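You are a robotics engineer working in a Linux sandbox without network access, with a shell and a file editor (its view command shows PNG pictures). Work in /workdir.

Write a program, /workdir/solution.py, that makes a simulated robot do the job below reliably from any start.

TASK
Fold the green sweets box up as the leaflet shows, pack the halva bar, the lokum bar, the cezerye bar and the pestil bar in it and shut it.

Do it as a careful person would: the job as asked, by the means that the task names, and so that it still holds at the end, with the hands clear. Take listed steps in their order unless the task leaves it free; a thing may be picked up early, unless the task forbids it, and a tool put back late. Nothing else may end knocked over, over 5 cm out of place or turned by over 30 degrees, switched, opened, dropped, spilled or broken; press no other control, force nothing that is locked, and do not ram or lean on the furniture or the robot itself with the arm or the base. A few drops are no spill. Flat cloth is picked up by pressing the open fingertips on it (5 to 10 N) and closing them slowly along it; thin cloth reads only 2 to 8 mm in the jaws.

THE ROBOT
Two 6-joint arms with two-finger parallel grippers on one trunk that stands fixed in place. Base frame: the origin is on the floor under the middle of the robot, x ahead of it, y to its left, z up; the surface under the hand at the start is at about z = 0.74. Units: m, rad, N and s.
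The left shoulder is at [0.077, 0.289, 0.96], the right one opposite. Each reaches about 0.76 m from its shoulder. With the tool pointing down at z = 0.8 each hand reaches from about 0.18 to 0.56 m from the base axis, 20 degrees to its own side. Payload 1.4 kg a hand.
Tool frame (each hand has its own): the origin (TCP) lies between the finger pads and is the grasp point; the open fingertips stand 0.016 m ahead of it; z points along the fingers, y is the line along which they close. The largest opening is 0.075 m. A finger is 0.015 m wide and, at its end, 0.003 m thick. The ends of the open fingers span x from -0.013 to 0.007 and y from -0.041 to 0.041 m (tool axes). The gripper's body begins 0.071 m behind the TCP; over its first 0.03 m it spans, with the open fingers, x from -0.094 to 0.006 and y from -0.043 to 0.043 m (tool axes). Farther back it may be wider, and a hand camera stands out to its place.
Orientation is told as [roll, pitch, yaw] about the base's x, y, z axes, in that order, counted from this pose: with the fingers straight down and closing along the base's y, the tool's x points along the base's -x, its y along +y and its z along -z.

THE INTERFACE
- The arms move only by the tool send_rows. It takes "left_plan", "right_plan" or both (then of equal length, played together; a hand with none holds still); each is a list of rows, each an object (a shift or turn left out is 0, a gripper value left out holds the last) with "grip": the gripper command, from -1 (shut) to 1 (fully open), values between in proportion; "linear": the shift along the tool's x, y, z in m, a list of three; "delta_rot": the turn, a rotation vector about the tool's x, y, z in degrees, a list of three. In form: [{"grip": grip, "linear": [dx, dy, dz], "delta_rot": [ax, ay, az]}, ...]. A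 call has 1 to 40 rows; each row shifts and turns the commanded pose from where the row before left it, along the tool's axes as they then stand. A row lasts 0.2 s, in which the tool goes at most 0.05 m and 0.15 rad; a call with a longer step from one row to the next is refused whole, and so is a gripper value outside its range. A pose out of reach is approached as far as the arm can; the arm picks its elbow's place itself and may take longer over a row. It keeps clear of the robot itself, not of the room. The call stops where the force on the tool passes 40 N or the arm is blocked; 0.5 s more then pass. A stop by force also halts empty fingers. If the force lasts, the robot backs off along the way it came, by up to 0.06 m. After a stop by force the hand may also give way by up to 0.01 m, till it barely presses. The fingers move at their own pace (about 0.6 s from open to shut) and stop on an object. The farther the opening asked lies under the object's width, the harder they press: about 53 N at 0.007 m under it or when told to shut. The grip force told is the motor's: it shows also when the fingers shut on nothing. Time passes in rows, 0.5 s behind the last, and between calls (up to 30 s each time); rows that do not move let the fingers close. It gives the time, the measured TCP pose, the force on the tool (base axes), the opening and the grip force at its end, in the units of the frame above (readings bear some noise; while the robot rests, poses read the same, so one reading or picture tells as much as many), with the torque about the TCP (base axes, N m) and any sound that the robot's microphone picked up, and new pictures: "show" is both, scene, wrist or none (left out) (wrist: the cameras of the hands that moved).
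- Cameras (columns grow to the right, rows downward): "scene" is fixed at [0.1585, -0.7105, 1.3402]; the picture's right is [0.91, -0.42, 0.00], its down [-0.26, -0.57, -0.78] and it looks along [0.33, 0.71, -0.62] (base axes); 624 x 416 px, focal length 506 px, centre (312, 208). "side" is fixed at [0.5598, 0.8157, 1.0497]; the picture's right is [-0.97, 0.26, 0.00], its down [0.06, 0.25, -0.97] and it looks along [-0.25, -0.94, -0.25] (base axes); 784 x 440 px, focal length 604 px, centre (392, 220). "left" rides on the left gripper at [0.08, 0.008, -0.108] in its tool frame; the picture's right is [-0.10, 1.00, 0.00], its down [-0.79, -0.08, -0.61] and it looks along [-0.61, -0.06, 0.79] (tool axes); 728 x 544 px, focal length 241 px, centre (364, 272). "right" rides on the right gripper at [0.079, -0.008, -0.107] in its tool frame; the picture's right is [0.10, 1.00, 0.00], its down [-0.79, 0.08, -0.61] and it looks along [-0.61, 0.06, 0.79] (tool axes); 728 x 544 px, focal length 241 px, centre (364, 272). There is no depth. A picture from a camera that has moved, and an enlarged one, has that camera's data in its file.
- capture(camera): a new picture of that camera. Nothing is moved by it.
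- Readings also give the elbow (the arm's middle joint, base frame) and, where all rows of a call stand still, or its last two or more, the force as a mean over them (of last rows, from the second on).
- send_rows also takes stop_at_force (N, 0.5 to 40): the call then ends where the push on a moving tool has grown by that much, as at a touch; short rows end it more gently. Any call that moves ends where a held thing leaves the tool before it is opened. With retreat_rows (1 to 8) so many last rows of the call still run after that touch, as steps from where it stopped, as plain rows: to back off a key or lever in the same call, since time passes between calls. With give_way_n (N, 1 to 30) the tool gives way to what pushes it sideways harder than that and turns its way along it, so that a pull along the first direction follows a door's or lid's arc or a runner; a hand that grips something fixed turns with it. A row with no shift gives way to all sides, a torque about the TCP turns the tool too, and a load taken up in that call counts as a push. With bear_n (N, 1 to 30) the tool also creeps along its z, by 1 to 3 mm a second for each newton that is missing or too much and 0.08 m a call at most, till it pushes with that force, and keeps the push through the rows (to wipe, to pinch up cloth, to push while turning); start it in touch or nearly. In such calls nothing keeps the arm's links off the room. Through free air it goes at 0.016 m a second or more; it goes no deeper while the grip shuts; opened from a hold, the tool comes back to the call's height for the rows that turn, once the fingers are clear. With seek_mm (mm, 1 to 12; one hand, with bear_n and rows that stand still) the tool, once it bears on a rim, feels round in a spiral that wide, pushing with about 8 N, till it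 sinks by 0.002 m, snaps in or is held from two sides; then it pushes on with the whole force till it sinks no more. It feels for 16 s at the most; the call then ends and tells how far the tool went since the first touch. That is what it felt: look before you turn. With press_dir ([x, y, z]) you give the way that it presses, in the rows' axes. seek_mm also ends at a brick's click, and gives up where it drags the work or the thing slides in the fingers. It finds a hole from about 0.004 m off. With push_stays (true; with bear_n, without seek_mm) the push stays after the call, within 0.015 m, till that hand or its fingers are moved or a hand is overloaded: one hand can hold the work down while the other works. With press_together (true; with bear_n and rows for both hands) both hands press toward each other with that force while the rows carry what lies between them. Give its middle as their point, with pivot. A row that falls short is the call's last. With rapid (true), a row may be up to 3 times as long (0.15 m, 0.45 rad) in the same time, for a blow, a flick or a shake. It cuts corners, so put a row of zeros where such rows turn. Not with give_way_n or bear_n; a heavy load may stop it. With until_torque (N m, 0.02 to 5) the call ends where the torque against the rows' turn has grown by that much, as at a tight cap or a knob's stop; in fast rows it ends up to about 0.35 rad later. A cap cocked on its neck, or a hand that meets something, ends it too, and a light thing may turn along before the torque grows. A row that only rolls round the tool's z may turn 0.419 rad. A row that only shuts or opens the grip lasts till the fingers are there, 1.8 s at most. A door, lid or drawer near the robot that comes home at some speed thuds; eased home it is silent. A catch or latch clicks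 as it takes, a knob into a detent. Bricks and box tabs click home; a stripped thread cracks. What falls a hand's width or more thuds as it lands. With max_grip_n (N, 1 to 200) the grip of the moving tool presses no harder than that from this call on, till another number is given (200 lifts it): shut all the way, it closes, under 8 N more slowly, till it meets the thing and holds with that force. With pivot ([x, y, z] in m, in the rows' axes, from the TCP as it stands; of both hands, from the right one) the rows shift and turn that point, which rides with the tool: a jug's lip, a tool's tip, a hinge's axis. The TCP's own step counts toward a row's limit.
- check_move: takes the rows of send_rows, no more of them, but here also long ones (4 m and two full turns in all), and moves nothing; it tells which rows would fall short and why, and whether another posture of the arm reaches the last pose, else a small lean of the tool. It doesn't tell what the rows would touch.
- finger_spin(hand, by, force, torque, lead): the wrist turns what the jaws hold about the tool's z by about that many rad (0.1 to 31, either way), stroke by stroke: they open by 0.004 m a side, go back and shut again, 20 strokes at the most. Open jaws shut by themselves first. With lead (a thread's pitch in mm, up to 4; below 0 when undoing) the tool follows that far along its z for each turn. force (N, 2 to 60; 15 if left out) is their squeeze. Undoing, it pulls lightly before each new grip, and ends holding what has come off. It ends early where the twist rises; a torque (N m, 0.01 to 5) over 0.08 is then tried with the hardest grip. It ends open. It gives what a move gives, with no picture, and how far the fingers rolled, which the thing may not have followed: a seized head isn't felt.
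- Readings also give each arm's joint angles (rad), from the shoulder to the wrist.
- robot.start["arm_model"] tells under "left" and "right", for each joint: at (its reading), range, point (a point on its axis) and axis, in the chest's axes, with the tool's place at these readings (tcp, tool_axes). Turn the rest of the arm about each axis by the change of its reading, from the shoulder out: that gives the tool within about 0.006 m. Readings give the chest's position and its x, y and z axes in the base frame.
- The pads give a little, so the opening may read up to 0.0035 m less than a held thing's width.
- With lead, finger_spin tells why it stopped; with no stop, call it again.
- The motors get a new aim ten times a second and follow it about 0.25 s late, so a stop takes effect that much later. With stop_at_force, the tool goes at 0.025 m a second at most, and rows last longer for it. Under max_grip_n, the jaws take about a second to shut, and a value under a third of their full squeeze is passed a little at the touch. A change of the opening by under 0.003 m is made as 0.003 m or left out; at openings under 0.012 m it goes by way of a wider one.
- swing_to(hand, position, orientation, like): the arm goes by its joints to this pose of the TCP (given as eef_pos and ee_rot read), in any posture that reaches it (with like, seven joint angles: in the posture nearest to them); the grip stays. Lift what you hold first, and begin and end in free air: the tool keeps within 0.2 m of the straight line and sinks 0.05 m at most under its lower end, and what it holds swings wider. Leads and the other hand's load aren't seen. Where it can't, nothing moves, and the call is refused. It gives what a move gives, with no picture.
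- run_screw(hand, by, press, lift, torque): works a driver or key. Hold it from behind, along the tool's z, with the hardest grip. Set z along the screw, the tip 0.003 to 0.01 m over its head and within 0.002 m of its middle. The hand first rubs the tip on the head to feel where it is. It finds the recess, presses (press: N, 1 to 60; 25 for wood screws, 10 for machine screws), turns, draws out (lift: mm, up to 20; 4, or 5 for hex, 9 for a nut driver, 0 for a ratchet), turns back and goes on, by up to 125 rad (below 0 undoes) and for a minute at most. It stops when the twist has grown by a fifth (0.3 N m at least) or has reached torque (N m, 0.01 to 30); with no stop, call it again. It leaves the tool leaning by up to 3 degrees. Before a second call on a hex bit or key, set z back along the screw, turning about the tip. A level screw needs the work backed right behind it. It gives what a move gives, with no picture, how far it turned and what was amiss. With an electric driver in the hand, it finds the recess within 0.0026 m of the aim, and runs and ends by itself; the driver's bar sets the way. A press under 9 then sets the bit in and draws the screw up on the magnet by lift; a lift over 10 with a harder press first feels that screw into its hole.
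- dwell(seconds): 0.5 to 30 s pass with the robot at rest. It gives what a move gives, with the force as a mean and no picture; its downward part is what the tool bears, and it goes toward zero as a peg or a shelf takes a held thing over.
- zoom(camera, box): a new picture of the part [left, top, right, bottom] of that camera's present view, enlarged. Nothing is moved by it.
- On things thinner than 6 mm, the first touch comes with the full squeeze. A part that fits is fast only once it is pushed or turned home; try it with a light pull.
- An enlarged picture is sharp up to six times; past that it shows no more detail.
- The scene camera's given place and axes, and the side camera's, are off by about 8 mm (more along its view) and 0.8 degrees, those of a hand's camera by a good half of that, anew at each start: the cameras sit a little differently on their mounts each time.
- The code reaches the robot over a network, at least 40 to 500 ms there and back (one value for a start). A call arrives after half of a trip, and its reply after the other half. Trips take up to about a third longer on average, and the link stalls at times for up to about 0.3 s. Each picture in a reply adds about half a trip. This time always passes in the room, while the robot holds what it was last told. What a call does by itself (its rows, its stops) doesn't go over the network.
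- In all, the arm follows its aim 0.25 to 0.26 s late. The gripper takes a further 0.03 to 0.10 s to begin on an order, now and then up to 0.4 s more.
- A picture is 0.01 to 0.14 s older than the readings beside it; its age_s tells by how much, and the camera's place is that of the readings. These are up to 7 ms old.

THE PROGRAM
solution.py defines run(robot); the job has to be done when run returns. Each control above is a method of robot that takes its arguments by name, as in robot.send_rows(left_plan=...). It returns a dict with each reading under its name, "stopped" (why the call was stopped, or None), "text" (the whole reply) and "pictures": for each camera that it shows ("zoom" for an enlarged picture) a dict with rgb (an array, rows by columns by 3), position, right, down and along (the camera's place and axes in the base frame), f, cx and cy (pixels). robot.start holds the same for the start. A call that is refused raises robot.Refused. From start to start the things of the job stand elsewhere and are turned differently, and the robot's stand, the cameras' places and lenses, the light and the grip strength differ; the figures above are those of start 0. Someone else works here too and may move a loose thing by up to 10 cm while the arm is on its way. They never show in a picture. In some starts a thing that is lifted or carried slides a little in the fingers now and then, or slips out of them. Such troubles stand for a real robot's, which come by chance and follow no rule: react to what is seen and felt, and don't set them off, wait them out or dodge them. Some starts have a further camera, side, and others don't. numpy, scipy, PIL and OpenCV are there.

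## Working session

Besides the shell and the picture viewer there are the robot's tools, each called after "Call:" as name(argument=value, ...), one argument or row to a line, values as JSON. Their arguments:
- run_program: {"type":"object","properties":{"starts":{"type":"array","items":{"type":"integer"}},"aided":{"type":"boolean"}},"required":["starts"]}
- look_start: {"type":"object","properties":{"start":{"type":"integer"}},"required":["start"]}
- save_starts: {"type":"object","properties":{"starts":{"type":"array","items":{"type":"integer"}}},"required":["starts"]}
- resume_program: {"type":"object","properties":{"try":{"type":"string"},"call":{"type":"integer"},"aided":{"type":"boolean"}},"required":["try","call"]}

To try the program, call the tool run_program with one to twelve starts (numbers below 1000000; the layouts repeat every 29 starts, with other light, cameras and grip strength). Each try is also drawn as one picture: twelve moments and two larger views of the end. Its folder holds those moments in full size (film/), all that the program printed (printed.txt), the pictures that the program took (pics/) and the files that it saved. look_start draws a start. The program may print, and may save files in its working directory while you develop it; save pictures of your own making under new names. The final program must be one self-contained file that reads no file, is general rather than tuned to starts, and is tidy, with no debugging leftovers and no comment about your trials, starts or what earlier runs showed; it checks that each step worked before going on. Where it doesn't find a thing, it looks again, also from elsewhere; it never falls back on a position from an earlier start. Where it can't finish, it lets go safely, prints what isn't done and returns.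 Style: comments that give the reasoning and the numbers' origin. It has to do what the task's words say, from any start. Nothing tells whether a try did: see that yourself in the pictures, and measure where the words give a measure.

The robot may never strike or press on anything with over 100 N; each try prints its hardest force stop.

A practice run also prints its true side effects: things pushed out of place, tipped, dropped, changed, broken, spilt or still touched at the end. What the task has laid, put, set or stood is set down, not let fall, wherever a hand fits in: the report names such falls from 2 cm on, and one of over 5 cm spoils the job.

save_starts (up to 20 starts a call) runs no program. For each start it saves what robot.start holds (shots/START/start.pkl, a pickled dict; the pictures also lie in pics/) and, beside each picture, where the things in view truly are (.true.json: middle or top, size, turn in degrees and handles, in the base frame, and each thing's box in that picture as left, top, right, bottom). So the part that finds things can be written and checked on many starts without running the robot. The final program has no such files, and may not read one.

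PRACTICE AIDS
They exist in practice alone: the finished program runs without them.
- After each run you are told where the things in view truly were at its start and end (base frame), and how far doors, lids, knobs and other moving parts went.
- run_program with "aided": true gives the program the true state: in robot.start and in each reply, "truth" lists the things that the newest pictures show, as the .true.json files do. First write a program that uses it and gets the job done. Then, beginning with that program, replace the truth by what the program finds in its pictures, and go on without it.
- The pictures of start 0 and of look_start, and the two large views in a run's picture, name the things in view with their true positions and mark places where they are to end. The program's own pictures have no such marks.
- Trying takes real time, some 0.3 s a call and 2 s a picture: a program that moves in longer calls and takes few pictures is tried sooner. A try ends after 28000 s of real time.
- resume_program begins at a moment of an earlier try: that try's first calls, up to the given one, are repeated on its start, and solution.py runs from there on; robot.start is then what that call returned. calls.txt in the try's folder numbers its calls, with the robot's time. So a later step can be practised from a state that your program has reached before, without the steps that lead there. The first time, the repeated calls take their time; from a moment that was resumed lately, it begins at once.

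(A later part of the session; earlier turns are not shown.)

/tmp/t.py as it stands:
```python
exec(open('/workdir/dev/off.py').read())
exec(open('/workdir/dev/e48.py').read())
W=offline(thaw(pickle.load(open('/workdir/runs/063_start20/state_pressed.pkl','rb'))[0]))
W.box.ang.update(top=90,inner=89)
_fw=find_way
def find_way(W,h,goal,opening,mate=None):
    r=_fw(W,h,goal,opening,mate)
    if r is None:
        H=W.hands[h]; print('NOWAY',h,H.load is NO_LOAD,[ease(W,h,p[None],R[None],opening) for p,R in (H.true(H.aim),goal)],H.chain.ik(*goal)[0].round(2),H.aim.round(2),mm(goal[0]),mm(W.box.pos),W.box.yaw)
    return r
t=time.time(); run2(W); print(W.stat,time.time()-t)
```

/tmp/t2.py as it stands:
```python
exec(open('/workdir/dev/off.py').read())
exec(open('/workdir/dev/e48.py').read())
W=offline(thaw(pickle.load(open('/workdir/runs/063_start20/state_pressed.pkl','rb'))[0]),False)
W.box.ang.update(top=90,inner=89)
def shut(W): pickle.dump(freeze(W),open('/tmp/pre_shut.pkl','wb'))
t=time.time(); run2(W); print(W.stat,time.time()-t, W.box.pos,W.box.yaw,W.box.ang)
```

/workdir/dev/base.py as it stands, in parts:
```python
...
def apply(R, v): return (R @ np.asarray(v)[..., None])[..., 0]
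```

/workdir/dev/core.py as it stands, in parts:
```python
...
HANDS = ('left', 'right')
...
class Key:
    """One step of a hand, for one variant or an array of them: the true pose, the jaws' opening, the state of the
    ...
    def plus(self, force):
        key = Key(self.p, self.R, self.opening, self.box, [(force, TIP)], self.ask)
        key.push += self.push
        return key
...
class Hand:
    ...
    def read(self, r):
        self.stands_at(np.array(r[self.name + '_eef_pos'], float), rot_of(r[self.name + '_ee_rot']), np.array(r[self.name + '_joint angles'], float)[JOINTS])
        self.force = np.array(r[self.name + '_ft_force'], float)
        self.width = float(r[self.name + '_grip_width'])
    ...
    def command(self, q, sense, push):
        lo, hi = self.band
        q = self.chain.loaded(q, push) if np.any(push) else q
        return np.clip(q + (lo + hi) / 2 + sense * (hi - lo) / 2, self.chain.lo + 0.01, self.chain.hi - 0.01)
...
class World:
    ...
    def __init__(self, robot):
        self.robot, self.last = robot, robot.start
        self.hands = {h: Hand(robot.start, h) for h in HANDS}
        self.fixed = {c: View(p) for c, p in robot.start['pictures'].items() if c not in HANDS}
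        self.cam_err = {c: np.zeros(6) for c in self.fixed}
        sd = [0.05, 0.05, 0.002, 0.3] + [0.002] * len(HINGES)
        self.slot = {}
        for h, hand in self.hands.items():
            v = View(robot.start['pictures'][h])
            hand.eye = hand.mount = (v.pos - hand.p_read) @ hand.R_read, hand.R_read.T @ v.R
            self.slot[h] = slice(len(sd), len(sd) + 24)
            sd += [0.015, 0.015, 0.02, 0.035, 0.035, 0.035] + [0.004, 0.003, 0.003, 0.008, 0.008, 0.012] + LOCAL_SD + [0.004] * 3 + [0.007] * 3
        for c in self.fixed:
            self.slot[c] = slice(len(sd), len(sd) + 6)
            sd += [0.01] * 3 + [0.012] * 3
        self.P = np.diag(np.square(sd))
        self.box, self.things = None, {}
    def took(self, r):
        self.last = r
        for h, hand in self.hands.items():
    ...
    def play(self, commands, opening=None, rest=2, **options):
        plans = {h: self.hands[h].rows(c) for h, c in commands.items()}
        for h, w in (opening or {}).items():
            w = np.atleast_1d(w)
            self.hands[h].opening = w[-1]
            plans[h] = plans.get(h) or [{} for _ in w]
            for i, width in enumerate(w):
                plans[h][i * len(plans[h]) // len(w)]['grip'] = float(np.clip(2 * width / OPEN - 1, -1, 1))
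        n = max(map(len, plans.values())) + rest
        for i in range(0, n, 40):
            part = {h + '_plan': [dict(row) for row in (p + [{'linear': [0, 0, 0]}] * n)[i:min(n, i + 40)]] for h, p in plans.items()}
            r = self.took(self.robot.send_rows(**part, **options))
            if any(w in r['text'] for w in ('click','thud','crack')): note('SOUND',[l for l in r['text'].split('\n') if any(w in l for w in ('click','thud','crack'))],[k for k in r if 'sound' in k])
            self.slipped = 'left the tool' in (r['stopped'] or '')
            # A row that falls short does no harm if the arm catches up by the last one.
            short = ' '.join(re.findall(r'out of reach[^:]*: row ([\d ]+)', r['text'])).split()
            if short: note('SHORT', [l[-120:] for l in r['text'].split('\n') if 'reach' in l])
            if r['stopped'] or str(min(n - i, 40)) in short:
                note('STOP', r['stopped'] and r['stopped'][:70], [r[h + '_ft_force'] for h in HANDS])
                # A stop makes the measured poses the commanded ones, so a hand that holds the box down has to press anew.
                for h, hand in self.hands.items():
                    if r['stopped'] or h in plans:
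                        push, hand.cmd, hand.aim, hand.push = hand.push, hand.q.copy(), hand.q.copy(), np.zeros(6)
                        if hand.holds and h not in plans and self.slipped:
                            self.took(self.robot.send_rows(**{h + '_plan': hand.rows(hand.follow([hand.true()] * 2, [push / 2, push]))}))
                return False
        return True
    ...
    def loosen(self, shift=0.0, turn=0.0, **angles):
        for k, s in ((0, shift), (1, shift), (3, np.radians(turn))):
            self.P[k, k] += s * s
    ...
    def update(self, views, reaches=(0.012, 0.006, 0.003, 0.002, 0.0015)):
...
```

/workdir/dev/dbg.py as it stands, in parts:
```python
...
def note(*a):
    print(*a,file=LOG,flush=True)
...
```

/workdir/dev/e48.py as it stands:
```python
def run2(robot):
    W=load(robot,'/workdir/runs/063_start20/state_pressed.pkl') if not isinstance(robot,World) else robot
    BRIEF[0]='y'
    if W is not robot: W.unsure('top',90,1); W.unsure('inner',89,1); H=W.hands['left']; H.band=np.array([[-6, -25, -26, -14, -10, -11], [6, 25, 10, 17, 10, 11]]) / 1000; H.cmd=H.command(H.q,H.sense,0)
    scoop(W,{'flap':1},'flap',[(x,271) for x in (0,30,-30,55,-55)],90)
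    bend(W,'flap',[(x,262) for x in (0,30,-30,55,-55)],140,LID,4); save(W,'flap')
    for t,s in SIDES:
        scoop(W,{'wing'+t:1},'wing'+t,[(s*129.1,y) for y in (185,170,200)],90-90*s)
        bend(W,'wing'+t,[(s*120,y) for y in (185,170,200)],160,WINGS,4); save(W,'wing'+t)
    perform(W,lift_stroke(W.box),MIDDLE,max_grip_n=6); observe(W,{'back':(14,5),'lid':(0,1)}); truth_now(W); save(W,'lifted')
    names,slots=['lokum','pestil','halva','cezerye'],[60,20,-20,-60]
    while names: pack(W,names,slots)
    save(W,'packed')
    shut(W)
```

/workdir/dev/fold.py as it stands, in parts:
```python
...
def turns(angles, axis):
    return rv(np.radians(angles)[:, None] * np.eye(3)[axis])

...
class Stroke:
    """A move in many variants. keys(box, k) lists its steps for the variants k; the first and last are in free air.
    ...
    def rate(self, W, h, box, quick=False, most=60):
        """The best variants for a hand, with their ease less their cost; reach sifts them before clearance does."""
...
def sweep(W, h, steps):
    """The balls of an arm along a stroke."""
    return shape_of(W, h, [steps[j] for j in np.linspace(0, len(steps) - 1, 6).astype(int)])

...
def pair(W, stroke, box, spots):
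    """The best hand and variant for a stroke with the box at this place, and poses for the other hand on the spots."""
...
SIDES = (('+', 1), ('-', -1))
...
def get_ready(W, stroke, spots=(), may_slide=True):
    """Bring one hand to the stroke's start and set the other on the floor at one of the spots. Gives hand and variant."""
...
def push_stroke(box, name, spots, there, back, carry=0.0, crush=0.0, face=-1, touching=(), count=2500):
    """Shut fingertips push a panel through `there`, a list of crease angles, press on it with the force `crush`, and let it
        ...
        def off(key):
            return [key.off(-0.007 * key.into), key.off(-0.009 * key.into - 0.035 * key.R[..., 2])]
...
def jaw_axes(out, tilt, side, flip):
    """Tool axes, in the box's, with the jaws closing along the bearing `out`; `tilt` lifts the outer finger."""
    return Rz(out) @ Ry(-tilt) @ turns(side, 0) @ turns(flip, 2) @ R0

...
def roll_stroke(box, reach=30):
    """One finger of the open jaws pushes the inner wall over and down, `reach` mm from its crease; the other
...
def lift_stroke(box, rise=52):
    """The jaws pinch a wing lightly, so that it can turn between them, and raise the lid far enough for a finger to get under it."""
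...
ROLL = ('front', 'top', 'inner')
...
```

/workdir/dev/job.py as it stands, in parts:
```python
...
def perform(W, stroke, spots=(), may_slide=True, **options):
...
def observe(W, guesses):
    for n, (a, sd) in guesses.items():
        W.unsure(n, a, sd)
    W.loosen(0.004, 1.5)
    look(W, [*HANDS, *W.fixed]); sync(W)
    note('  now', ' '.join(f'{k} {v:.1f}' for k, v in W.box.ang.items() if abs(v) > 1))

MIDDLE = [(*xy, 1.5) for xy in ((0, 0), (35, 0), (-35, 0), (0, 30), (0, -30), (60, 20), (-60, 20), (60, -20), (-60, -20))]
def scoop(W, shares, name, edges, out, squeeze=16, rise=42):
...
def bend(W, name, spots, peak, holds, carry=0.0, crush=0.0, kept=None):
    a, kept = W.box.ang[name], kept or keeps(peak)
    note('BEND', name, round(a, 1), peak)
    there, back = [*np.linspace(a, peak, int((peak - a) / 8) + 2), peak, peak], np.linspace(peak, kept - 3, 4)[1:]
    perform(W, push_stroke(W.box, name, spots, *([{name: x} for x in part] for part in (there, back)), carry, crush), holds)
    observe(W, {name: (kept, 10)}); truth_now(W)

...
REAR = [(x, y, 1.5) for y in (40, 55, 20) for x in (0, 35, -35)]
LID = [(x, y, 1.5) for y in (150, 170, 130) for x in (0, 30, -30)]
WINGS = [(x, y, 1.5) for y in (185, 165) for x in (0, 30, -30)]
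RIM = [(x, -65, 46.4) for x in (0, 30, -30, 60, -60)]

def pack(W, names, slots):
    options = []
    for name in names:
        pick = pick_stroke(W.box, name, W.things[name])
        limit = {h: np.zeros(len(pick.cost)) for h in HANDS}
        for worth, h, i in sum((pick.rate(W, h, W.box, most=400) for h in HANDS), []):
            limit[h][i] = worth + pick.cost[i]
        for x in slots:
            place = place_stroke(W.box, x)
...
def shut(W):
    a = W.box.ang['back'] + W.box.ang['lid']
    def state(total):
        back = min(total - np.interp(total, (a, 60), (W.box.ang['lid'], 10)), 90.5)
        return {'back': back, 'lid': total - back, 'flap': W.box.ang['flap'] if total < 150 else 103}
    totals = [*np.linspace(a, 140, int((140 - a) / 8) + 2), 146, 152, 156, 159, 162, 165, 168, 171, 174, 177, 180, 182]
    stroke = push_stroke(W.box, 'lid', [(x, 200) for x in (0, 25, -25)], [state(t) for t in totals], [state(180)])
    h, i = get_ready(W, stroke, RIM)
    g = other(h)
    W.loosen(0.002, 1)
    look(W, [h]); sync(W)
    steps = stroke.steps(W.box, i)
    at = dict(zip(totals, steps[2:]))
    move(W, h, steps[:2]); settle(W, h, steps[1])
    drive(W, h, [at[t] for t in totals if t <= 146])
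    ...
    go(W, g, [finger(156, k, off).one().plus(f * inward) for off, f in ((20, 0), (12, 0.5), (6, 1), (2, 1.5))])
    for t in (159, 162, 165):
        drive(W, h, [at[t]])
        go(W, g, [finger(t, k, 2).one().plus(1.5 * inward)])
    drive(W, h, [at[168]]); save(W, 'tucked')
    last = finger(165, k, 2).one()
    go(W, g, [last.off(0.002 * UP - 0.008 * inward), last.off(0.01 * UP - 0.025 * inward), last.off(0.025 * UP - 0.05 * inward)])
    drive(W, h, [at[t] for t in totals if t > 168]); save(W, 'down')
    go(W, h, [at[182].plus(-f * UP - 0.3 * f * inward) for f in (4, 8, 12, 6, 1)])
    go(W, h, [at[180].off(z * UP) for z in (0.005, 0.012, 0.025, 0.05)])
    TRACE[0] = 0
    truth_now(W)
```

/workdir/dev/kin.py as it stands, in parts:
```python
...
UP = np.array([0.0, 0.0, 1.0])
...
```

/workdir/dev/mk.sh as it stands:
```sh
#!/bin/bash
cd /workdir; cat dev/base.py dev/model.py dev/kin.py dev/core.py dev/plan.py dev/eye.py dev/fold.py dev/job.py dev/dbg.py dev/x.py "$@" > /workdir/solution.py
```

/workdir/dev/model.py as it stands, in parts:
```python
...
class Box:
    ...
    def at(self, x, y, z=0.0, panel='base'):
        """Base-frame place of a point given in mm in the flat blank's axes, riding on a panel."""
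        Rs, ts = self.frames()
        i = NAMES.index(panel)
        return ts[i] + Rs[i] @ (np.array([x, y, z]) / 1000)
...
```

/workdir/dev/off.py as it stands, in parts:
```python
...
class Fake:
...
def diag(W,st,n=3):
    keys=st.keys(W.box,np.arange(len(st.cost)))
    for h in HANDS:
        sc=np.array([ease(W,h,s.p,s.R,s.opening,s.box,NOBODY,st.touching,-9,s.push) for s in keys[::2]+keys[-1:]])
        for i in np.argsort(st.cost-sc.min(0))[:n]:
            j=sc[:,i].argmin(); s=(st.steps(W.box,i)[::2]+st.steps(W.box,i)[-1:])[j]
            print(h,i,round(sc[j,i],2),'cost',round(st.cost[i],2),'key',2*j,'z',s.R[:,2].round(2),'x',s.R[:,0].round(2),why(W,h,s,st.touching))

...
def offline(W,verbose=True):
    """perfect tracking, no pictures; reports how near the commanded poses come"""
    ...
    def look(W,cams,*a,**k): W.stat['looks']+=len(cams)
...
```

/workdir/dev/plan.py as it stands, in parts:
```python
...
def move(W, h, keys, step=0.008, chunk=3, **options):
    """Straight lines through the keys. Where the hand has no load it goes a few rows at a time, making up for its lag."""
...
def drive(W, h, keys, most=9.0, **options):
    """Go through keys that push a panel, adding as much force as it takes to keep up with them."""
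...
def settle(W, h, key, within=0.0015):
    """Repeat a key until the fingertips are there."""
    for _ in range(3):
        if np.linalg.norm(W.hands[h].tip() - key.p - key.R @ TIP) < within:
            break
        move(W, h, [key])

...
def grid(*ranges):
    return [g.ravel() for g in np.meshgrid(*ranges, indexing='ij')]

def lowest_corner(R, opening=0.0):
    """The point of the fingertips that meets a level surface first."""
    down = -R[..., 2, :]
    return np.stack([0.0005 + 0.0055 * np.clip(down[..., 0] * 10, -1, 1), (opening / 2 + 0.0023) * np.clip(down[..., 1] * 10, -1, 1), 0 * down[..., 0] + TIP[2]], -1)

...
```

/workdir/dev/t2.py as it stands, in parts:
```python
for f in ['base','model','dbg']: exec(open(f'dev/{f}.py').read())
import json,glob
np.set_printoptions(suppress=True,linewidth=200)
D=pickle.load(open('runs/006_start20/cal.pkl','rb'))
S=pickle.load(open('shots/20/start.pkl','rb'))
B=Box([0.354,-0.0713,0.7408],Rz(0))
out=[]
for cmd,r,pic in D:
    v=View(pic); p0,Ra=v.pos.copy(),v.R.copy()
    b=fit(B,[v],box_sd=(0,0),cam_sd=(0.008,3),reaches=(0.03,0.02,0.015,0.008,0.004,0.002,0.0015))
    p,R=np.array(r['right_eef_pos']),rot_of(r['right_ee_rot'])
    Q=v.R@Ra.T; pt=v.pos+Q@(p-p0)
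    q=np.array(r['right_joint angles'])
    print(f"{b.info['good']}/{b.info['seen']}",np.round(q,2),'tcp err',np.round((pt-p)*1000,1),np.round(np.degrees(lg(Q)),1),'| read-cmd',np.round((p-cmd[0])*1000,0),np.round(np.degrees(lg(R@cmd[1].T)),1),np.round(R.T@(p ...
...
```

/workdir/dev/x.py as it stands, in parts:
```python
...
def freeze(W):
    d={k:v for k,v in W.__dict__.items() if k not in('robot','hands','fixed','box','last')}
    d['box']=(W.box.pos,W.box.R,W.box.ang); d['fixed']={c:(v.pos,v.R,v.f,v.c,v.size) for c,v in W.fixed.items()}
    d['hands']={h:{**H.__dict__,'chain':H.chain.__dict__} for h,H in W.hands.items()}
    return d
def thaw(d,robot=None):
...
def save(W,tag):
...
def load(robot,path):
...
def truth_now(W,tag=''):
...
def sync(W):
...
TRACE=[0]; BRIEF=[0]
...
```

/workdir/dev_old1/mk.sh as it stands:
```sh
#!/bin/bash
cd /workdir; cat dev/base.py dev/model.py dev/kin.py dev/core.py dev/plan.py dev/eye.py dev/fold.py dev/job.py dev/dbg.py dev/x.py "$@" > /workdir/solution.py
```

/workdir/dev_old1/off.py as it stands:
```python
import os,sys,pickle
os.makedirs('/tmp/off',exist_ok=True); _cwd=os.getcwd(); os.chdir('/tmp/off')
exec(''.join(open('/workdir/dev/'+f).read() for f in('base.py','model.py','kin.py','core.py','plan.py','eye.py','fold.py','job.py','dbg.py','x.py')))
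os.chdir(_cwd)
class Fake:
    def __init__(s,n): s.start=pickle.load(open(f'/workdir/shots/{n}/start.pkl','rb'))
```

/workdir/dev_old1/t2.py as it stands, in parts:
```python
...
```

```bash
cd /workdir && sed -i "s/if k not in('robot','hands','fixed','box','last')}/if k not in('robot','hands','fixed','box','last','play')}/" dev/x.py && python3 /tmp/t2.py; cat > /tmp/t3.py <<'E'
exec(open('/workdir/dev/off.py').read())
W=offline(thaw(pickle.load(open('/tmp/pre_shut.pkl','rb'))))
a = W.box.ang['back'] + W.box.ang['lid']
def state(total):
    back = min(total - np.interp(total, (a, 60), (W.box.ang['lid'], 10)), 90.5)
    return {'back': back, 'lid': total - back, 'flap': W.box.ang['flap'] if total < 150 else 103}
totals = [*np.linspace(a, 140, int((140 - a) / 8) + 2), 146, 152, 156, 159, 162, 165, 168, 171, 174, 177, 180, 182]
for y in (206,200,190):
    st = push_stroke(W.box, 'lid', [(x, y) for x in (0, 25, -25)], [state(t) for t in totals], [state(180)])
    print(y,[st.rate(W,h,W.box)[:2] for h in HANDS], pair(W,st,W.box,RIM)[:3])
diag(W,st)
E
python3 /tmp/t3.py
```

```text
{'calls': 303, 'rows': 1391, 'looks': 62, 'arm': np.float64(0.008454756479883481), 'trunk': np.float64(0.006750804420237698)} 74.60854291915894 [ 0.38562409 -0.08457233  0.74337565] -9.82889656241194 {'front': np.float64(89.60860981475366), 'top': 90, 'inner': 89, 'back': 14, 'lid': 0, 'flap': np.float64(80.27272727272727), 'side+': np.float64(89.04481518820626), 'fear+': np.float64(89.6), 'bear+': np.float64(80.91287126124138), 'wing+': np.float64(93.0), 'side-': np.float64(88.52048868171829), 'fear-': np.float64(89.6), 'bear-': np.float64(80.69585111223454), 'wing-': np.float64(93.0)}
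206 [[(np.float64(-0.04645497364441528), 'left', np.int64(1335)), (np.float64(-0.7524371892847463), 'left', np.int64(1439))], []] (np.float64(-0.04645497364441528), 'left', np.int64(1335))
200 [[], []] (-9, None, None)
190 [[], []] (-9, None, None)
left 126 -0.11 cost 0.22 key 2 z [ 0.06 -0.92 -0.38] x [-0.94 -0.17  0.28] table0:-0.11#82 room0:0.01#4
left 844 -0.17 cost 0.18 key 4 z [ 0.14 -0.88 -0.46] x [-0.99 -0.15 -0.01] flap0:-0.17#61 room0:0.59#4
left 1843 -0.11 cost 0.25 key 2 z [ 0.53 -0.68 -0.5 ] x [-0.72 -0.68  0.16] flap0:-0.11#53 room0:1.82#2
right 1034 -0.89 cost 0.71 key 10 z [ 0.71  0.15 -0.69] x [-0.36 -0.77 -0.53] lid0:-0.89#70 flap0:-0.86#70
right 356 -0.97 cost 0.68 key 4 z [ 0.67  0.02 -0.74] x [-0.55 -0.65 -0.52] flap0:-0.97#70 wing-0:0.74#101
right 1403 -1.15 cost 0.56 key 4 z [ 0.31  0.03 -0.95] x [ 0.91 -0.31  0.28] flap0:-1.15#32 wing-0:0.20#36
```

```bash
cd /workdir && python3 - <<'E'
import re
s=open('dev/job.py').read()
s=s.replace("[(x, 200) for x in (0, 25, -25)]","[(x, 208) for x in (0, 25, -25)]")
s=s.replace("for f in (4, 8, 12, 6, 1)])","for f in (4, 8, 12, 17, 22, 26, 12, 6, 1)])")
open('dev/job.py','w').write(s)
s=open('dev/e48.py').read()
s=s.replace("perform(W,lift_stroke(W.box),MIDDLE,max_grip_n=6); observe(W,{'back':(14,5),'lid':(0,1)})","perform(W,lift_stroke(W.box,76),MIDDLE,max_grip_n=6); observe(W,{'back':(25,6),'lid':(2,3)})")
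open('dev/e48.py','w').write(s)
E
python3 /tmp/t.py 2>&1 | tail -32
```

```text
BEND wing- 13.6 160
SLIDE -0.12 [  0.009  -0.007 -16.401]
READY right 63 1.21
READY left 752 0.83
NOWAY left True [array([1.20786435]), array([-0.71587219])] [ 0.9   0.18  2.5   0.17  1.75 -0.55] [-0.02 -0.17  2.18  0.89  1.45 -0.26] [264.0, 127.3, 793.1] [385.6, -84.6, 743.4] -9.82889656241194
  now front 89.6 top 90.0 inner 89.0 flap 80.3 side+ 89.0 fear+ 89.6 bear+ 80.9 wing+ 93.0 side- 88.5 fear- 89.6 bear- 80.7 wing- 93.0
SLIDE 0.49 [-0.005  0.02  -1.302]
READY right 63 1.21
READY left 184 0.91
NOWAY left True [array([1.2042653]), array([-2.5544974])] [ 0.61  0.33  2.07  0.67  1.41 -1.15] [-0.02 -0.17  2.17  0.9   1.45 -0.26] [326.7, 131.8, 824.2] [380.5, -65.0, 743.4] -11.131187538980969
   NEAR left row 2 of 3 -7.5 trunk 83.2
   NEAR left row 0 of 3 4.4 trunk 88.3
  now front 89.6 top 90.0 inner 89.0 back 25.0 lid 2.0 flap 80.3 side+ 89.0 fear+ 89.6 bear+ 80.9 wing+ 93.0 side- 88.5 fear- 89.6 bear- 80.7 wing- 93.0
READY left 144 0.68
PACK lokum 60 left 144 24
  grip 0.0 0
  grip 0.0 0
READY right 123 1.18
PACK pestil 20 right 123 12
  grip 0.0 0
  grip 0.0 0
READY left 106 0.94
PACK halva -60 left 106 0
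  grip 0.0 0
  grip 0.0 0
READY right 115 0.48
PACK cezerye -20 right 115 6
  grip 0.0 0
  grip 0.0 0
READY left 1549 0.04
TUCK [1.09568252] [0] [40] [-90] [180]
{'calls': 377, 'rows': 1687, 'looks': 69, 'arm': np.float64(-0.007471197910510902), 'trunk': np.float64(0.006684391920823575)} 106.60330700874329
```

```bash
cd /workdir && dev/mk.sh dev/e48.py && cat dev/lg.sh dev/last.sh
```

```text
#!/bin/bash
cat ${1:-$(/workdir/dev/last.sh)}/log.txt | sed 's/\.0\b//g; s/, / /g' | sed "s,\] \[[^]]*\] w 0 0 G [^l]*lag,] lag," | cut -c1-${2:-175}
#!/bin/bash
ls -d /workdir/runs/* | tail -${1:-1}
```

Call:
resume_program(
  try="063_start20",
  call=621,
  aided=true,
)

```text
start 20: the program ran to its end; ended at 1097 s after 274 calls; force stops 0; side effects: gb lokum was dropped, not set down; lokum bar was let fall 12 cm into its place; picture: runs/075_start20/film.png
truly, at the start (base frame, m): green sweets box middle [0.354, -0.071, 0.741], turned 0.0 degrees; halva bar middle [0.273, 0.258, 0.749], turned -1.0 degrees; green sweets box inside top [0.354, -0.069, 0.743], turned 0.0 degrees; lokum bar middle [0.446, 0.293, 0.749], turned 77.0 degrees; cezerye bar middle [0.25, -0.302, 0.749], turned -4.0 degrees; pestil bar middle [0.401, -0.289, 0.749], turned -174.0 degrees; green sweets box inner wall middle [0.354, -0.212, 0.741], turned to 0.0 degrees (shut 90.0, open 0.0); green sweets box wall top middle [0.354, -0.186, 0.741], turned to -0.0 degrees (shut 90.0, open 0.0); green sweets box front wall middle [0.354, -0.16, 0.741], turned to -0.0 degrees (shut 90.0, open 0.0); green sweets box left front ear middle [0.235, -0.163, 0.741], turned to -0.0 degrees (shut 90.0, open 0.0); green sweets box left lid wing middle [0.245, 0.105, 0.741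], turned to 0.0 degrees (shut 90.0, open 0.0); green sweets box left back ear middle [0.235, 0.018, 0.741], turned to 0.0 degrees (shut 90.0, open 0.0); green sweets box lid middle [0.354, 0.102, 0.741], turned to -0.0 degrees (shut 90.0, open 0.0); green sweets box back wall middle [0.354, 0.018, 0.741], turned to -0.0 degrees (shut 90.0, open 0.0); green sweets box right front ear middle [0.473, -0.163, 0.741], turned to -0.0 degrees (shut 90.0, open 0.0); green sweets box left side middle [0.235, -0.071, 0.741], turned to 0.0 degrees (shut 90.0, open 0.0)
truly, at the end (base frame, m): green sweets box middle [0.367, -0.089, 0.741], turned -8.0 degrees; halva bar middle [0.273, 0.258, 0.749], turned -1.0 degrees; green sweets box inside top [0.368, -0.088, 0.743], turned -8.0 degrees; lokum bar middle [0.521, 0.075, 0.756], turned 113.0 degrees; cezerye bar middle [0.25, -0.302, 0.749], turned -4.0 degrees; pestil bar middle [0.401, -0.289, 0.749], turned -174.0 degrees; green sweets box right back ear middle [0.45, -0.033, 0.767], turned to 80.9 degrees (shut 90.0, open 0.0); green sweets box right lid wing middle [0.488, 0.063, 0.786], turned to 64.5 degrees (shut 90.0, open 0.0); green sweets box right side middle [0.466, -0.103, 0.764], turned to 82.7 degrees (shut 90.0, open 0.0); green sweets box back wall middle [0.379, -0.002, 0.748], turned to 16.2 degrees (shut 90.0, open 0.0); green sweets box lid middle [0.39, 0.078, 0.77], turned to -0.8 degrees (shut 90.0, open 0.0); leaflet middle [0.621, -0.108, 0.873], turned -100.0 degrees; green sweets box right front ear middle [0.429, -0.166, 0.767], turned to 81.2 degrees (shut 90.0, open 0.0); green sweets box lid flap middle [0.398, 0.136, 0.805], turned to 77.1 degrees (shut 90.0, open 0.0); green sweets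 box wall top middle [0.354, -0.183, 0.78], turned to 45.6 degrees (shut 90.0, open 0.0); green sweets box inner wall middle [0.357, -0.162, 0.79], turned to 65.2 degrees (shut 90.0, open 0.0)
truly, parts that move: green sweets box inner wall turns from 90 (shut) to 0 (open) degrees: 0 at the start, 0 to 113.5 on the way, 65.2 at the end; green sweets box wall top turns from 90 (shut) to 0 (open) degrees: -0 at the start, -0 to 92.7 on the way, 45.6 at the end; green sweets box front wall turns from 90 (shut) to 0 (open) degrees: -0 at the start, -0 to 91.6 on the way, 50.5 at the end; green sweets box left front ear turns from 90 (shut) to 0 (open) degrees: -0 at the start, -8.8 to 141.1 on the way, 80.8 at the end; green sweets box left lid wing turns from 90 (shut) to 0 (open) degrees: 0 at the start, 0 to 97.8 on the way, 51.3 at the end; green sweets box left back ear turns from 90 (shut) to 0 (open) degrees: 0 at the start, -8.9 to 147.5 on the way, 81 at the end; green sweets box lid turns from 90 (shut) to 0 (open) degrees: -0 at the start, -0.8 to 7.3 on the way, -0.8 at the end; green sweets box back wall turns from 90 (shut) to 0 (open) degrees: -0 at the start, -0.1 to 52.8 on the way, 16.2 at the end
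```

```bash
cd /workdir && dev/lg.sh | grep -v '^look' | cut -c1-220 | tail -90
```

```text
SCOOP flap
READY left 11 1.15
  now front 50.9 top 44.8 inner 65 flap 11.8 side+ 83.9 fear+ 82.4 bear+ 80.9 side- 82.8 fear- 81.6 bear- 80.8
SCOOP flap
READY left 11 1.15
  now front 50.9 top 44.8 inner 64.5 flap 20.7 side+ 84.6 fear+ 82.3 bear+ 80.9 side- 83 fear- 81.6 bear- 80.8
BEND flap 20.7 140
READY left 1903 0.89
  now front 50.9 top 44.7 inner 64.5 flap 76.4 side+ 84.6 fear+ 82.2 bear+ 80.9 side- 82.9 fear- 81.7 bear- 80.8
TRUE  700 inner 65.7 flap 77.2 side+ 83.8 bear+ 80.6 side- 82.4 bear- 80.5 [356 -71] -19 0
SAVE flap call 700 t 834.4
SCOOP wing+
SLIDE 0.33 [-0.003 -0.003 10.053]
READY right 63 1.21
READY left 7 1.11
  now front 51.4 top 44.6 inner 64.2 flap 75.8 side+ 84.2 fear+ 82.4 bear+ 81 wing+ 2.6 side- 82.7 fear- 81.8 bear- 80.8
SCOOP wing+
READY left 7 1.11
  now front 51.4 top 44.6 inner 64.2 flap 75.6 side+ 84.2 fear+ 82.5 bear+ 81 wing+ 14 side- 82.7 fear- 81.8 bear- 80.9
BEND wing+ 14 160
READY left 1069 0.71
BAIL 0
  now front 51.4 top 44.7 inner 64.2 flap 75.5 side+ 84.2 fear+ 82.4 bear+ 81 wing+ 64.8 side- 82.7 fear- 81.6 bear- 80.9
TRUE  781 flap 77.2 side+ 83.6 bear+ 80.6 wing+ 64.8 side- 82.1 fear- 80.9 bear- 80.8 [352 -74] -9 0
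SAVE wing+ call 781 t 940.9
SCOOP wing-
READY left 10 1.11
  now front 51.5 top 44.7 inner 64.1 flap 75.5 side+ 84.2 fear+ 82.4 bear+ 81 wing+ 64 side- 82.7 fear- 81.6 bear- 80.9 wing- 12.1
BEND wing- 12.1 160
READY left 481 0.67
BAIL 0
  now front 51.5 top 44.7 inner 64 flap 75.4 side+ 84.2 fear+ 82.5 bear+ 81 wing+ 64 side- 82.7 fear- 81.6 bear- 80.9 wing- 51.3
TRUE  838 flap 77.1 side+ 83.6 fear+ 82 bear+ 80.5 wing+ 64.7 side- 82.1 bear- 80.8 wing- 51.3 [375 -79] -8 0
SAVE wing- call 838 t 1016.4
READY left 184 0.75
  now front 51.5 top 44.8 inner 63.9 back 16.7 lid 2.4 flap 75.4 side+ 84.2 fear+ 82.4 bear+ 81 wing+ 63.9 side- 82.6 fear- 81.6 bear- 81 wing- 51.6
TRUE  875 front 50.5 top 45.6 inner 65.2 back 16.7 flap 77.1 side+ 82.7 fear+ 81.2 bear+ 81.1 bear- 81 wing- 51.3 [373 -81] -6 0
SAVE lifted call 875 t 1060
READY left 144 0.68
PACK lokum 60 left 144 24
  grip 31.9 5.9
STOP stopped in row 10 (left hand): the held thing left the tool; the comma [[-0.5 0 0.7] [1.1 0.2 0.9]]
Traceback (most recent call last):
  File "solution.py" line 1600 in run
    try: run2(robot)
  File "solution.py" line 1624 in run2
    while names: pack(W,names,slots)
  File "solution.py" line 1439 in pack
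    travel(W h (steps[0].p steps[0].R) 0.032)
  File "solution.py" line 788 in travel
    follow_way(W h way opening)
  File "solution.py" line 771 in follow_way
    raise Trouble('the way was blocked')
<run_path>.Trouble: the way was blocked
```

```bash
cd /workdir; dev/lg.sh | head -12 | cut -c1-220; sed -n '612,630p' runs/075_start20/calls.txt | cut -c1-200; echo; sed -n '612,630p' runs/063_start20/calls.txt | cut -c1-200; ls runs | tail -15; head -5 runs/064_start20/log.txt | cut -c1-200
```

```text
SCOOP flap
READY left 11 1.15
look 624 left (118 158) off [2 3 2] 0 front 90/52 top 90/46 inner 89/66 fear+ 90/83 side- 89/83 fear- 90/82
look 634 left right scene side (653 794) off [4 0 2] 0 side+ 89/84
  now front 50.9 top 44.8 inner 65 flap 11.8 side+ 83.9 fear+ 82.4 bear+ 80.9 side- 82.8 fear- 81.6 bear- 80.8
SCOOP flap
READY left 11 1.15
look 639 left (132 150) off [4 1 2] 0 
look 648 left right scene side (686 800) off [4 2 2] 0 
  now front 50.9 top 44.8 inner 64.5 flap 20.7 side+ 84.6 fear+ 82.3 bear+ 80.9 side- 83 fear- 81.6 bear- 80.8
BEND flap 20.7 140
READY left 1903 0.89
612 735.4 s send_rows
613 735.5 s zoom
614 736.5 s send_rows
615 736.5 s zoom
616 737.9 s send_rows
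617 738.9 s send_rows
618 739.0 s zoom
619 739.1 s capture
620 739.1 s capture
621 739.2 s capture
622 741.2 s send_rows
623 745.2 s send_rows
624 745.3 s capture
625 746.7 s send_rows
626 747.7 s send_rows
627 748.7 s send_rows
628 749.6 s send_rows
629 750.6 s send_rows
630 753.1 s send_rows

612 732.2 s send_rows
613 732.3 s zoom
614 733.3 s send_rows
615 733.4 s zoom
616 734.8 s send_rows
617 735.7 s send_rows
618 735.8 s zoom
619 735.9 s capture
620 736.0 s capture
621 736.0 s capture
061_start20
062_start20
063_start20
064_start20
065_start20
066_start20
067_start20
068_start20
069_start20
070_start20
071_start20
072_start20
073_start20
074_start20
075_start20
SCOOP flap
READY left 11 1.15
look 624 left (141, 172) off [2.0, 2.0, 2.0] 0 top 80/90 inner 99/89
look 633 left right scene side (771, 911) off [4.0, 1.0, 2.0] 0 
  now front 89.5 top 90.0 inner 89.2 side+ 89.5 fear+ 89.7 bear+ 80.9 side- 88.5 fear- 89.5 bear- 80.7
```

View /workdir/runs/075_start20/film.png

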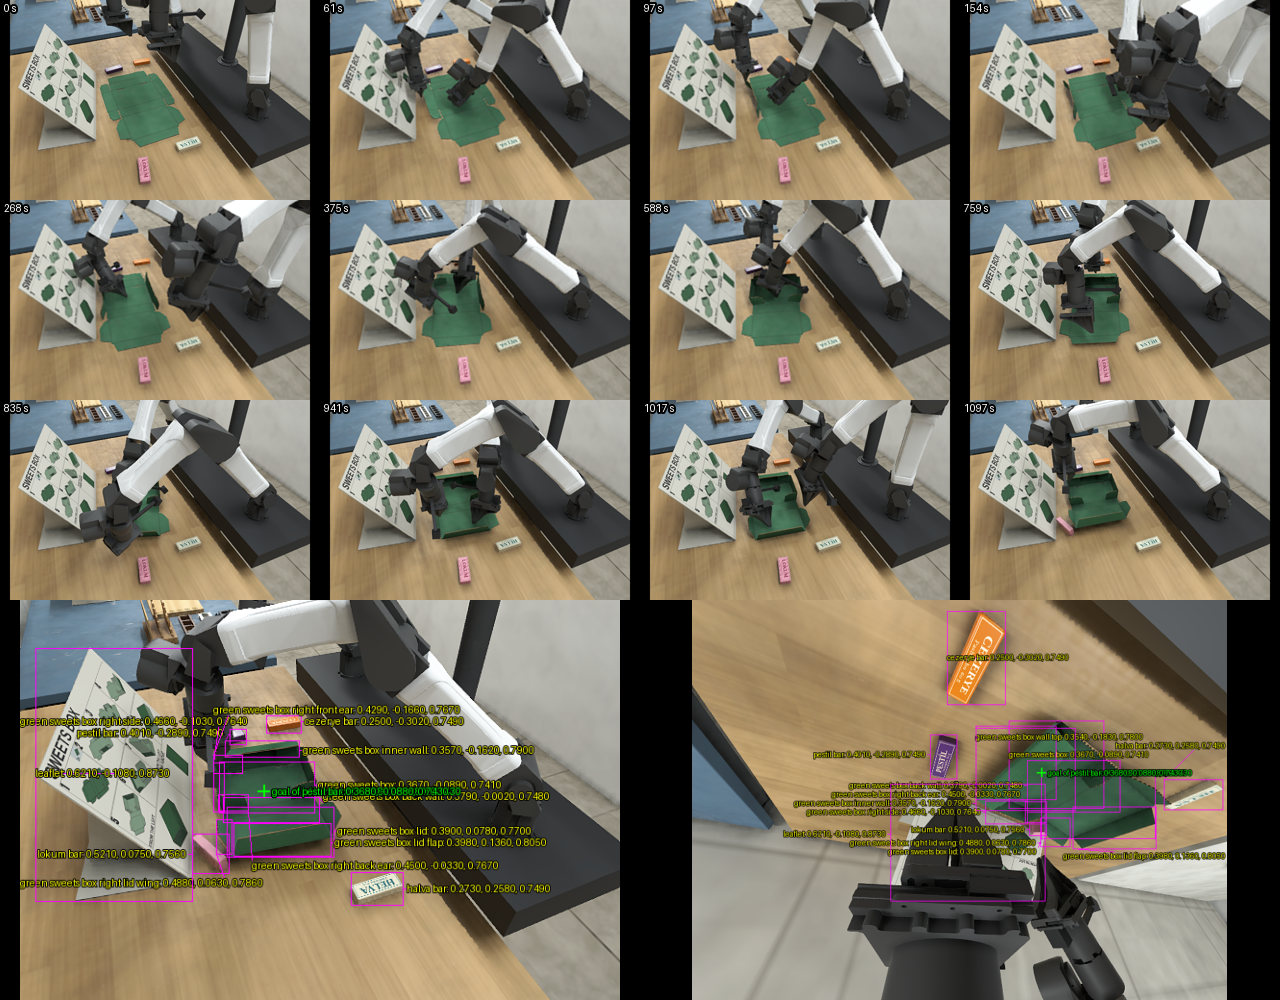

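```bash
cd /workdir && for e in 31 34 35 37 38; do echo "--- e$e"; cat dev/e$e.py; done; dev/lg.sh runs/062_start20 200 | tail -42; dev/lg.sh runs/063_start20 200 | tail -16
```

```text
--- e31
def run2(robot):
    global HOLD
    HOLD=14.0
    W=load(robot,'/workdir/runs/037_start20/state_scooped+.pkl'); W.things['leaflet']=LEAF20
    for t,s in SIDES:
        n='side'+t
        scoop(W,{n:1},n,[(s*141.5,y) for y in(0,-25,25,-45,45)],90-90*s)
        bend(W,n,[(s*131,y) for y in(0,-35,35)],140,MIDDLE,4,24,84); save(W,n)
    HOLD=10.0
    for t,s in SIDES:
        bend(W,'fear'+t,[(s*113,-110)],143,MIDDLE)
        bend(W,'bear'+t,[(s*113,105)],143,MIDDLE); save(W,'ears'+t)
--- e34
def run2(robot):
    W=load(robot,'/workdir/runs/054_start20/state_side-.pkl')
    for t,s in SIDES:
        bend(W,'fear'+t,[(s*113,-110)],143,MIDDLE)
        bend(W,'bear'+t,[(s*113,105)],143,MIDDLE); save(W,'ears'+t)
    scoop(W,{'top':0.55,'inner':0.45},'inner',[(x,-159.9) for x in (0,15,-15)],-90,rise=55)
    raise_front(W); save(W,'front')
--- e35
def run2(robot):
    W=load(robot,'/workdir/runs/058_start20/state_front.pkl')
    for t,s in SIDES: straighten(W,'side'+t)
    save(W,'straight'); TRACE[0]=2; BRIEF[0]='y'
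    perform(W,roll_stroke(W.box),REAR,max_grip_n=25)
    observe(W,{n:(88,8) for n in ROLL}); truth_now(W); save(W,'rolled')
--- e37
def run2(robot):
    W=load(robot,'/workdir/runs/059_start20/state_straight.pkl'); BRIEF[0]='y'
    st=roll_stroke(W.box); h,i=get_ready(W,st,REAR); look(W,[h]); sync(W); ks=st.steps(W.box,i); g=other(h)
    move(W,h,ks[:2],max_grip_n=25); settle(W,h,ks[1]); note('holder',W.hands[g].force)
    n=2+sum(k.into is not None for k in ks)
    drive(W,h,ks[2:n]); TRACE[0]=3; trace(W,h,ks[n:-2]); note('holder',W.hands[g].force); save(W,'pinched')
    TRACE[0]=1; last=ks[-3]
    trace(W,h,[last]*2,max_grip_n=8)
    trace(W,h,[last.plus(-f*UP) for f in (4,8,12,16)],max_grip_n=12)
    trace(W,h,[last.plus(-f*UP) for f in (16,20,24)],max_grip_n=20)
    trace(W,h,[last]+ks[-2:])
    observe(W,{n:(88,8) for n in ROLL}); truth_now(W); save(W,'rolled')
--- e38
def run2(robot):
    W=load(robot,'/workdir/runs/062_start20/state_rolled.pkl'); BRIEF[0]='y'; TRACE[0]=1
    h='right'; park(W,'left'); look(W,[h]); sync(W)
    b=W.box; R=b.R@jaw_axes(90,0,np.array([0]),np.array([0]))[0]
    best=max(((ease(W,h,(b.at(0,-62.5,47.5)-Q@TIP)[None],Q[None],0.0,touching=ROLL)[0],n,Q) for n,Q in enumerate(b.R@jaw_axes(90,0,np.array([0,0,15,15,-15,-15]),np.array([0,180]*3)))),key=lambda o:o[0])
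    R=best[2]; note(best[:2]); k=Key(b.at(0,-62.0,47.5)-R@TIP,R,0.0)
    travel(W,h,(k.p+0.03*UP,R),0.0); look(W,[h]); sync(W); k=Key(W.box.at(0,-62.0,47.5)-R@TIP,R,0.0)
    move(W,h,[k.off(0.004*UP)]); settle(W,h,k.off(0.004*UP))
    trace(W,h,[k.plus(-f*UP) for f in (3,8,14,20,26,10,2)]+[k.off(0.03*UP)])
    truth_now(W)
    b=W.box; R=b.R@Rx(-35)@jaw_axes(90,0,np.array([0]),np.array([-90]))[0]
    save(W,'pressed')
READY right 28 1.02
look 506 left (103 132) off [3 1 2] 0 
look 509 right (212 251) off [4 1 2] 0 
holder [-0.7  2.5 15.2]
STOP stopped in row 3 (right hand): the held thing left the tool; the comma [[-0.6 2.2 4.8] [0 0.3 2]]
 s 2 [-69 22] [-42 23] w27 lag [-2 1 -1] P [0 0 -5] front 88 top 98 inner 43 side+ 90 fear+ 90 fear- 90 [-3 -2] 0
 s 5 [-70 24] [-48 21] w22 lag [-0 -2 -3] P [0 0 -2] front 91 top 91 inner 67 side+ 89 fear+ 90 fear- 90 [-3 -2] 1
 s 8 [-70 23] [-48 20] w22 lag [-2 -6 -3] P [0 0 -2] front 91 top 90 inner 68 side+ 89 fear+ 90 fear- 90 [-3 -2] 0
 s 11 [-66 20] [-57 20] w9 lag [-1 -2 -2] P [0 0 -2] front 90 top 71 inner 109 side+ 88 fear+ 90 fear- 90 [-3 -2] 0
 s 14 [-66 20] [-57 20] w9 lag [-1 -2 -3] P [0 0 -2] front 90 top 71 inner 109 fear+ 90 side- 88 fear- 90 [-3 -2] 0
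holder [1.5 0.1 0.5]
SAVE pinched call 557 t 692.5
 s 15 [-66 20] [-57 20] w9 lag [-1 -2 -2] P [0 0 -2] front 90 top 71 inner 109 fear+ 90 side- 88 fear- 90 [-3 -2] 0
 s 16 [-66 20] [-57 20] w9 lag [-1 -2 -2] P [0 0 -2] front 90 top 71 inner 109 fear+ 90 side- 88 fear- 90 [-3 -2] 0
 s 17 [-66 19] [-57 20] w9 lag [-1 -1 -2] P [0 0 -6] front 90 top 71 inner 109 fear+ 90 side- 88 fear- 90 [-3 -2] 0
 s 18 [-67 19] [-58 19] w9 lag [-1 -1 -1] P [0 0 -10] front 90 top 75 inner 105 fear+ 90 side- 88 fear- 90 [-3 -2] 0
 s 19 [-67 18] [-58 18] w9 lag [-1 -1 -1] P [0 0 -14] front 90 top 77 inner 103 fear+ 90 side- 89 fear- 90 [-3 -2] 0
SOUND ['heard: click click'] []
 s 20 [-68 18] [-58 18] w9 lag [-1 -1 -0] P [0 0 -18] front 90 top 80 inner 100 fear+ 90 side- 89 fear- 90 [-3 -2] 0
 s 21 [-68 17] [-58 18] w9 lag [-1 -1 -0] P [0 0 -18] front 90 top 80 inner 100 fear+ 90 side- 89 fear- 90 [-3 -2] 0
 s 22 [-68 17] [-58 17] w9 lag [-1 -0 0] P [0 0 -22] front 90 top 80 inner 100 fear+ 90 side- 89 fear- 90 [-3 -2] 0
 s 23 [-68 17] [-59 17] w9 lag [-1 -0 1] P [0 0 -26] front 90 top 80 inner 100 fear+ 90 side- 89 fear- 90 [-3 -2] 0
 s 24 [-67 19] [-58 19] w9 lag [-1 -1 -2] P [0 0 -2] front 90 top 80 inner 100 fear+ 90 side- 89 fear- 90 [-3 -2] 0
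 s 25 [-78 19] [-48 19] w30 lag [-1 -1 -1] P [0 0 0] front 89 top 80 inner 99 side+ 89 fear+ 90 fear- 90 [-3 -2] 0
 s 26 [-79 68] [-48 68] w30 lag [-1 0 -0] P [0 0 0] front 89 top 80 inner 99 fear+ 90 side- 89 fear- 90 [-3 -2] 0
look 585 left right scene side (558 884) off [4 1 2] 0 front 87/89 top 89/80 inner 92/99 side+ 85/89 fear+ 78/90 side- 79/89 fear- 79/90
  now front 89.4 top 79.9 inner 99.1 side+ 88.7 fear+ 89.6 bear+ 80.9 side- 88.7 fear- 89.6 bear- 80.7
TRUE  591 front 89.4 top 79.9 inner 99.1 side+ 88.7 bear+ 80.1 side- 88.7 fear- 89.6 bear- 79.7 [354 -75] -18 0
SAVE rolled call 591 t 709.1
look 595 right (187 200) off [4 1 2] 0 
(np.float64(1.21) 0)
look 598 right (151 167) off [3 1 2] 0 
 s 0 [-62 49] w0 lag [0 -1 -2] P [0 0 -3]  [-3 -2] 0
 s 1 [-62 49] w0 lag [1 -1 -1] P [0 0 -8]  [-3 -2] 0
 s 2 [-61 48] w0 lag [1 -1 -1] P [0 0 -14]  [-3 -2] 0
 s 3 [-61 47] w0 lag [1 -1 1] P [0 0 -20] top 89 inner 90 [-3 -2] 0
 s 4 [-62 46] w0 lag [2 -0 2] P [0 0 -26] top 90 inner 89 [-3 -2] 0
 s 5 [-61 47] w0 lag [0 -1 -0] P [0 0 -10] top 90 inner 89 [-3 -2] 0
 s 6 [-61 48] w0 lag [0 -1 -0] P [0 0 -2] top 90 inner 89 [-3 -2] 0
 s 7 [-63 76] w0 lag [0 1 2] P [0 0 0] top 90 inner 89 [-3 -2] 0
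TRUE  621 front 89.3 top 89.9 inner 89.2 side+ 89.2 fear+ 89.6 bear+ 80.1 side- 89.2 fear- 89.6 bear- 79.7 [354 -75] -18 0
SAVE pressed call 621 t 735.7
```

```bash
cd /workdir && python3 - <<'E'
s=open('dev/core.py').read()
s=s.replace("""        self.box, self.things = None, {}
""","""        self.box, self.things = None, {}
    clicks = 0
""")
s=s.replace("""            self.slipped = 'left the tool'""","""            self.clicks += r['text'].count('click')
            self.slipped = 'left the tool'""")
open('dev/core.py','w').write(s)
s=open('dev/job.py').read()
s=s.replace("def pack(W, names, slots):","""def roll(W):
    stroke = roll_stroke(W.box)
    h, i = get_ready(W, stroke, REAR)
    W.loosen(0.002, 1)
    look(W, [h]); sync(W)
    steps, before = stroke.steps(W.box, i), W.clicks
    move(W, h, steps[:2], max_grip_n=25)
    settle(W, h, steps[1])
    n = 2 + sum(key.into is not None for key in steps)
    go = trace if TRACE[0] else move
    if drive(W, h, steps[2:n]):
        for key in steps[n:-2]:
            go(W, h, [key])
        go(W, h, [steps[-3]] * 2, max_grip_n=8)
        for grip, forces in ((12, (4, 8, 12, 16)), (20, (16, 20, 24)), (30, (24, 28, 30))):
            if W.clicks < before + 2:
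                go(W, h, [steps[-3].plus(-f * UP) for f in forces], max_grip_n=grip)
    move(W, h, steps[-3:])
    note('CLICKS', W.clicks - before)
    observe(W, {n: (a, 8) for n, a in zip(ROLL, (89, 82, 97) if W.clicks > before else (50, 45, 65))}); truth_now(W)

def seat_stroke(box):
    x, side, flip = grid((0, 20, -20), np.arange(-30, 31, 10), (0, 180))
    def keys(box, k):
        R = box.R @ jaw_axes(90, 0, 0 * side[k], flip[k])
        R = box.R @ turns(side[k], 1) @ box.R.T @ R
        key = Key(np.array([box.at(n, -62, 47.5) for n in x[k]]) - apply(R, lowest_corner(R)), R, 0.0, box)
        return [key.off(0.03 * UP), key.off(0.004 * UP)] + [key.plus(-f * UP) for f in (3, 8, 14, 20, 26, 26, 10, 2)] + [key.off(0.004 * UP), key.off(0.03 * UP)]
    return Stroke(box, keys, 0.004 * np.abs(side) + 0.002 * np.abs(x), ROLL)

def pack(W, names, slots):""")
open('dev/job.py','w').write(s)
open('dev/e49.py','w').write('''def run2(robot):
    W=load(robot,'/workdir/runs/063_start20/state_pressed.pkl') if not isinstance(robot,World) else robot
    BRIEF[0]='y'
    if W is not robot: H=W.hands['left']; H.band=np.array([[-6, -25, -26, -14, -10, -11], [6, 25, 10, 17, 10, 11]]) / 1000; H.cmd=H.command(H.q,H.sense,0)
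    observe(W,{'front':(51,3),'top':(45,3),'inner':(65,3),'side+':(84,2),'side-':(83,2),'fear+':(82,2),'fear-':(82,2)})
    for n in range(3):
        TRACE[0]=2*(W is not robot); roll(W); TRACE[0]=0
        if W is robot: W.box.ang.update(front=90,top=90,inner=90)
        if W.box.ang['front']>80: break
    else: return
    perform(W,seat_stroke(W.box)); observe(W,{'top':(89,4),'inner':(90,4)}); truth_now(W); save(W,'seated')
    scoop(W,{'flap':1},'flap',[(x,271) for x in (0,30,-30,55,-55)],90)
    bend(W,'flap',[(x,262) for x in (0,30,-30,55,-55)],140,LID,4); save(W,'flap')
    for t,s in SIDES:
        scoop(W,{'wing'+t:1},'wing'+t,[(s*129.1,y) for y in (185,170,200)],90-90*s)
        for n in range(3):
            TRACE[0]=3*(n==0)*(W is not robot)
            if W.box.ang['wing'+t]<86: bend(W,'wing'+t,[(s*120,y) for y in (185,170,200)],160,WINGS,4)
        TRACE[0]=0; save(W,'wing'+t)
    perform(W,lift_stroke(W.box,76),MIDDLE,max_grip_n=6); observe(W,{'back':(20,6),'lid':(2,3)}); truth_now(W); save(W,'lifted')
    shut(W)
''')
E
sed -i 's/e48/e49/; /W.box.ang.update(top=90,inner=89)/d' /tmp/t.py; python3 /tmp/t.py 2>&1 | grep -v '^  now' | tail -32
```

```text
READY right 28 1.01
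CLICKS 0
READY right 6 1.21
SCOOP flap
READY left 11 1.15
BEND flap 13.7 140
READY left 610 0.86
SCOOP wing+
READY left 12 0.64
BEND wing+ 13.6 160
SLIDE 0.27 [ 0.003 -0.003 44.189]
READY right 81 1.18
READY left 319 0.84
SCOOP wing-
SLIDE -9 [  0.016  -0.    -19.536]
READY right 81 1.18
READY left 8 0.98
BEND wing- 13.6 160
SLIDE 0.39 [  0.009  -0.007 -16.401]
READY right 63 1.21
READY left 752 0.83
NOWAY left True [array([1.20786435]), array([-0.77126991])] [ 0.9   0.18  2.5   0.17  1.75 -0.55] [-0.02 -0.17  2.18  0.89  1.45 -0.26] [264.0, 127.3, 793.1] [385.6, -84.6, 743.4] -9.82889656241194
SLIDE 0.48 [-0.005  0.02  -1.302]
READY right 63 1.21
READY left 184 0.91
NOWAY left True [array([1.2042653]), array([-2.39874574])] [ 0.61  0.33  2.07  0.67  1.41 -1.15] [-0.02 -0.17  2.17  0.9   1.45 -0.26] [326.7, 131.8, 824.2] [380.5, -65.0, 743.4] -11.131187538980969
   NEAR left row 2 of 3 -7.5 trunk 83.2
   NEAR left row 0 of 3 4.4 trunk 88.3
READY left 126 0.03
TUCK [1.09568252] [0] [40] [-90] [180]
{'calls': 332, 'rows': 1427, 'looks': 76, 'arm': np.float64(-0.007471197910510902), 'trunk': np.float64(0.007001911088747795)} 85.54603338241577
```

```bash
cd /workdir && sed -i 's/np.linspace(0, len(steps) - 1, 6).astype(int)\])/np.linspace(0, len(steps) - 1, 11).astype(int)])/' dev/fold.py && grep -n "len(steps) - 1, 11" dev/fold.py && dev/mk.sh dev/e49.py
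```

```text
107:    return shape_of(W, h, [steps[j] for j in np.linspace(0, len(steps) - 1, 11).astype(int)])
```

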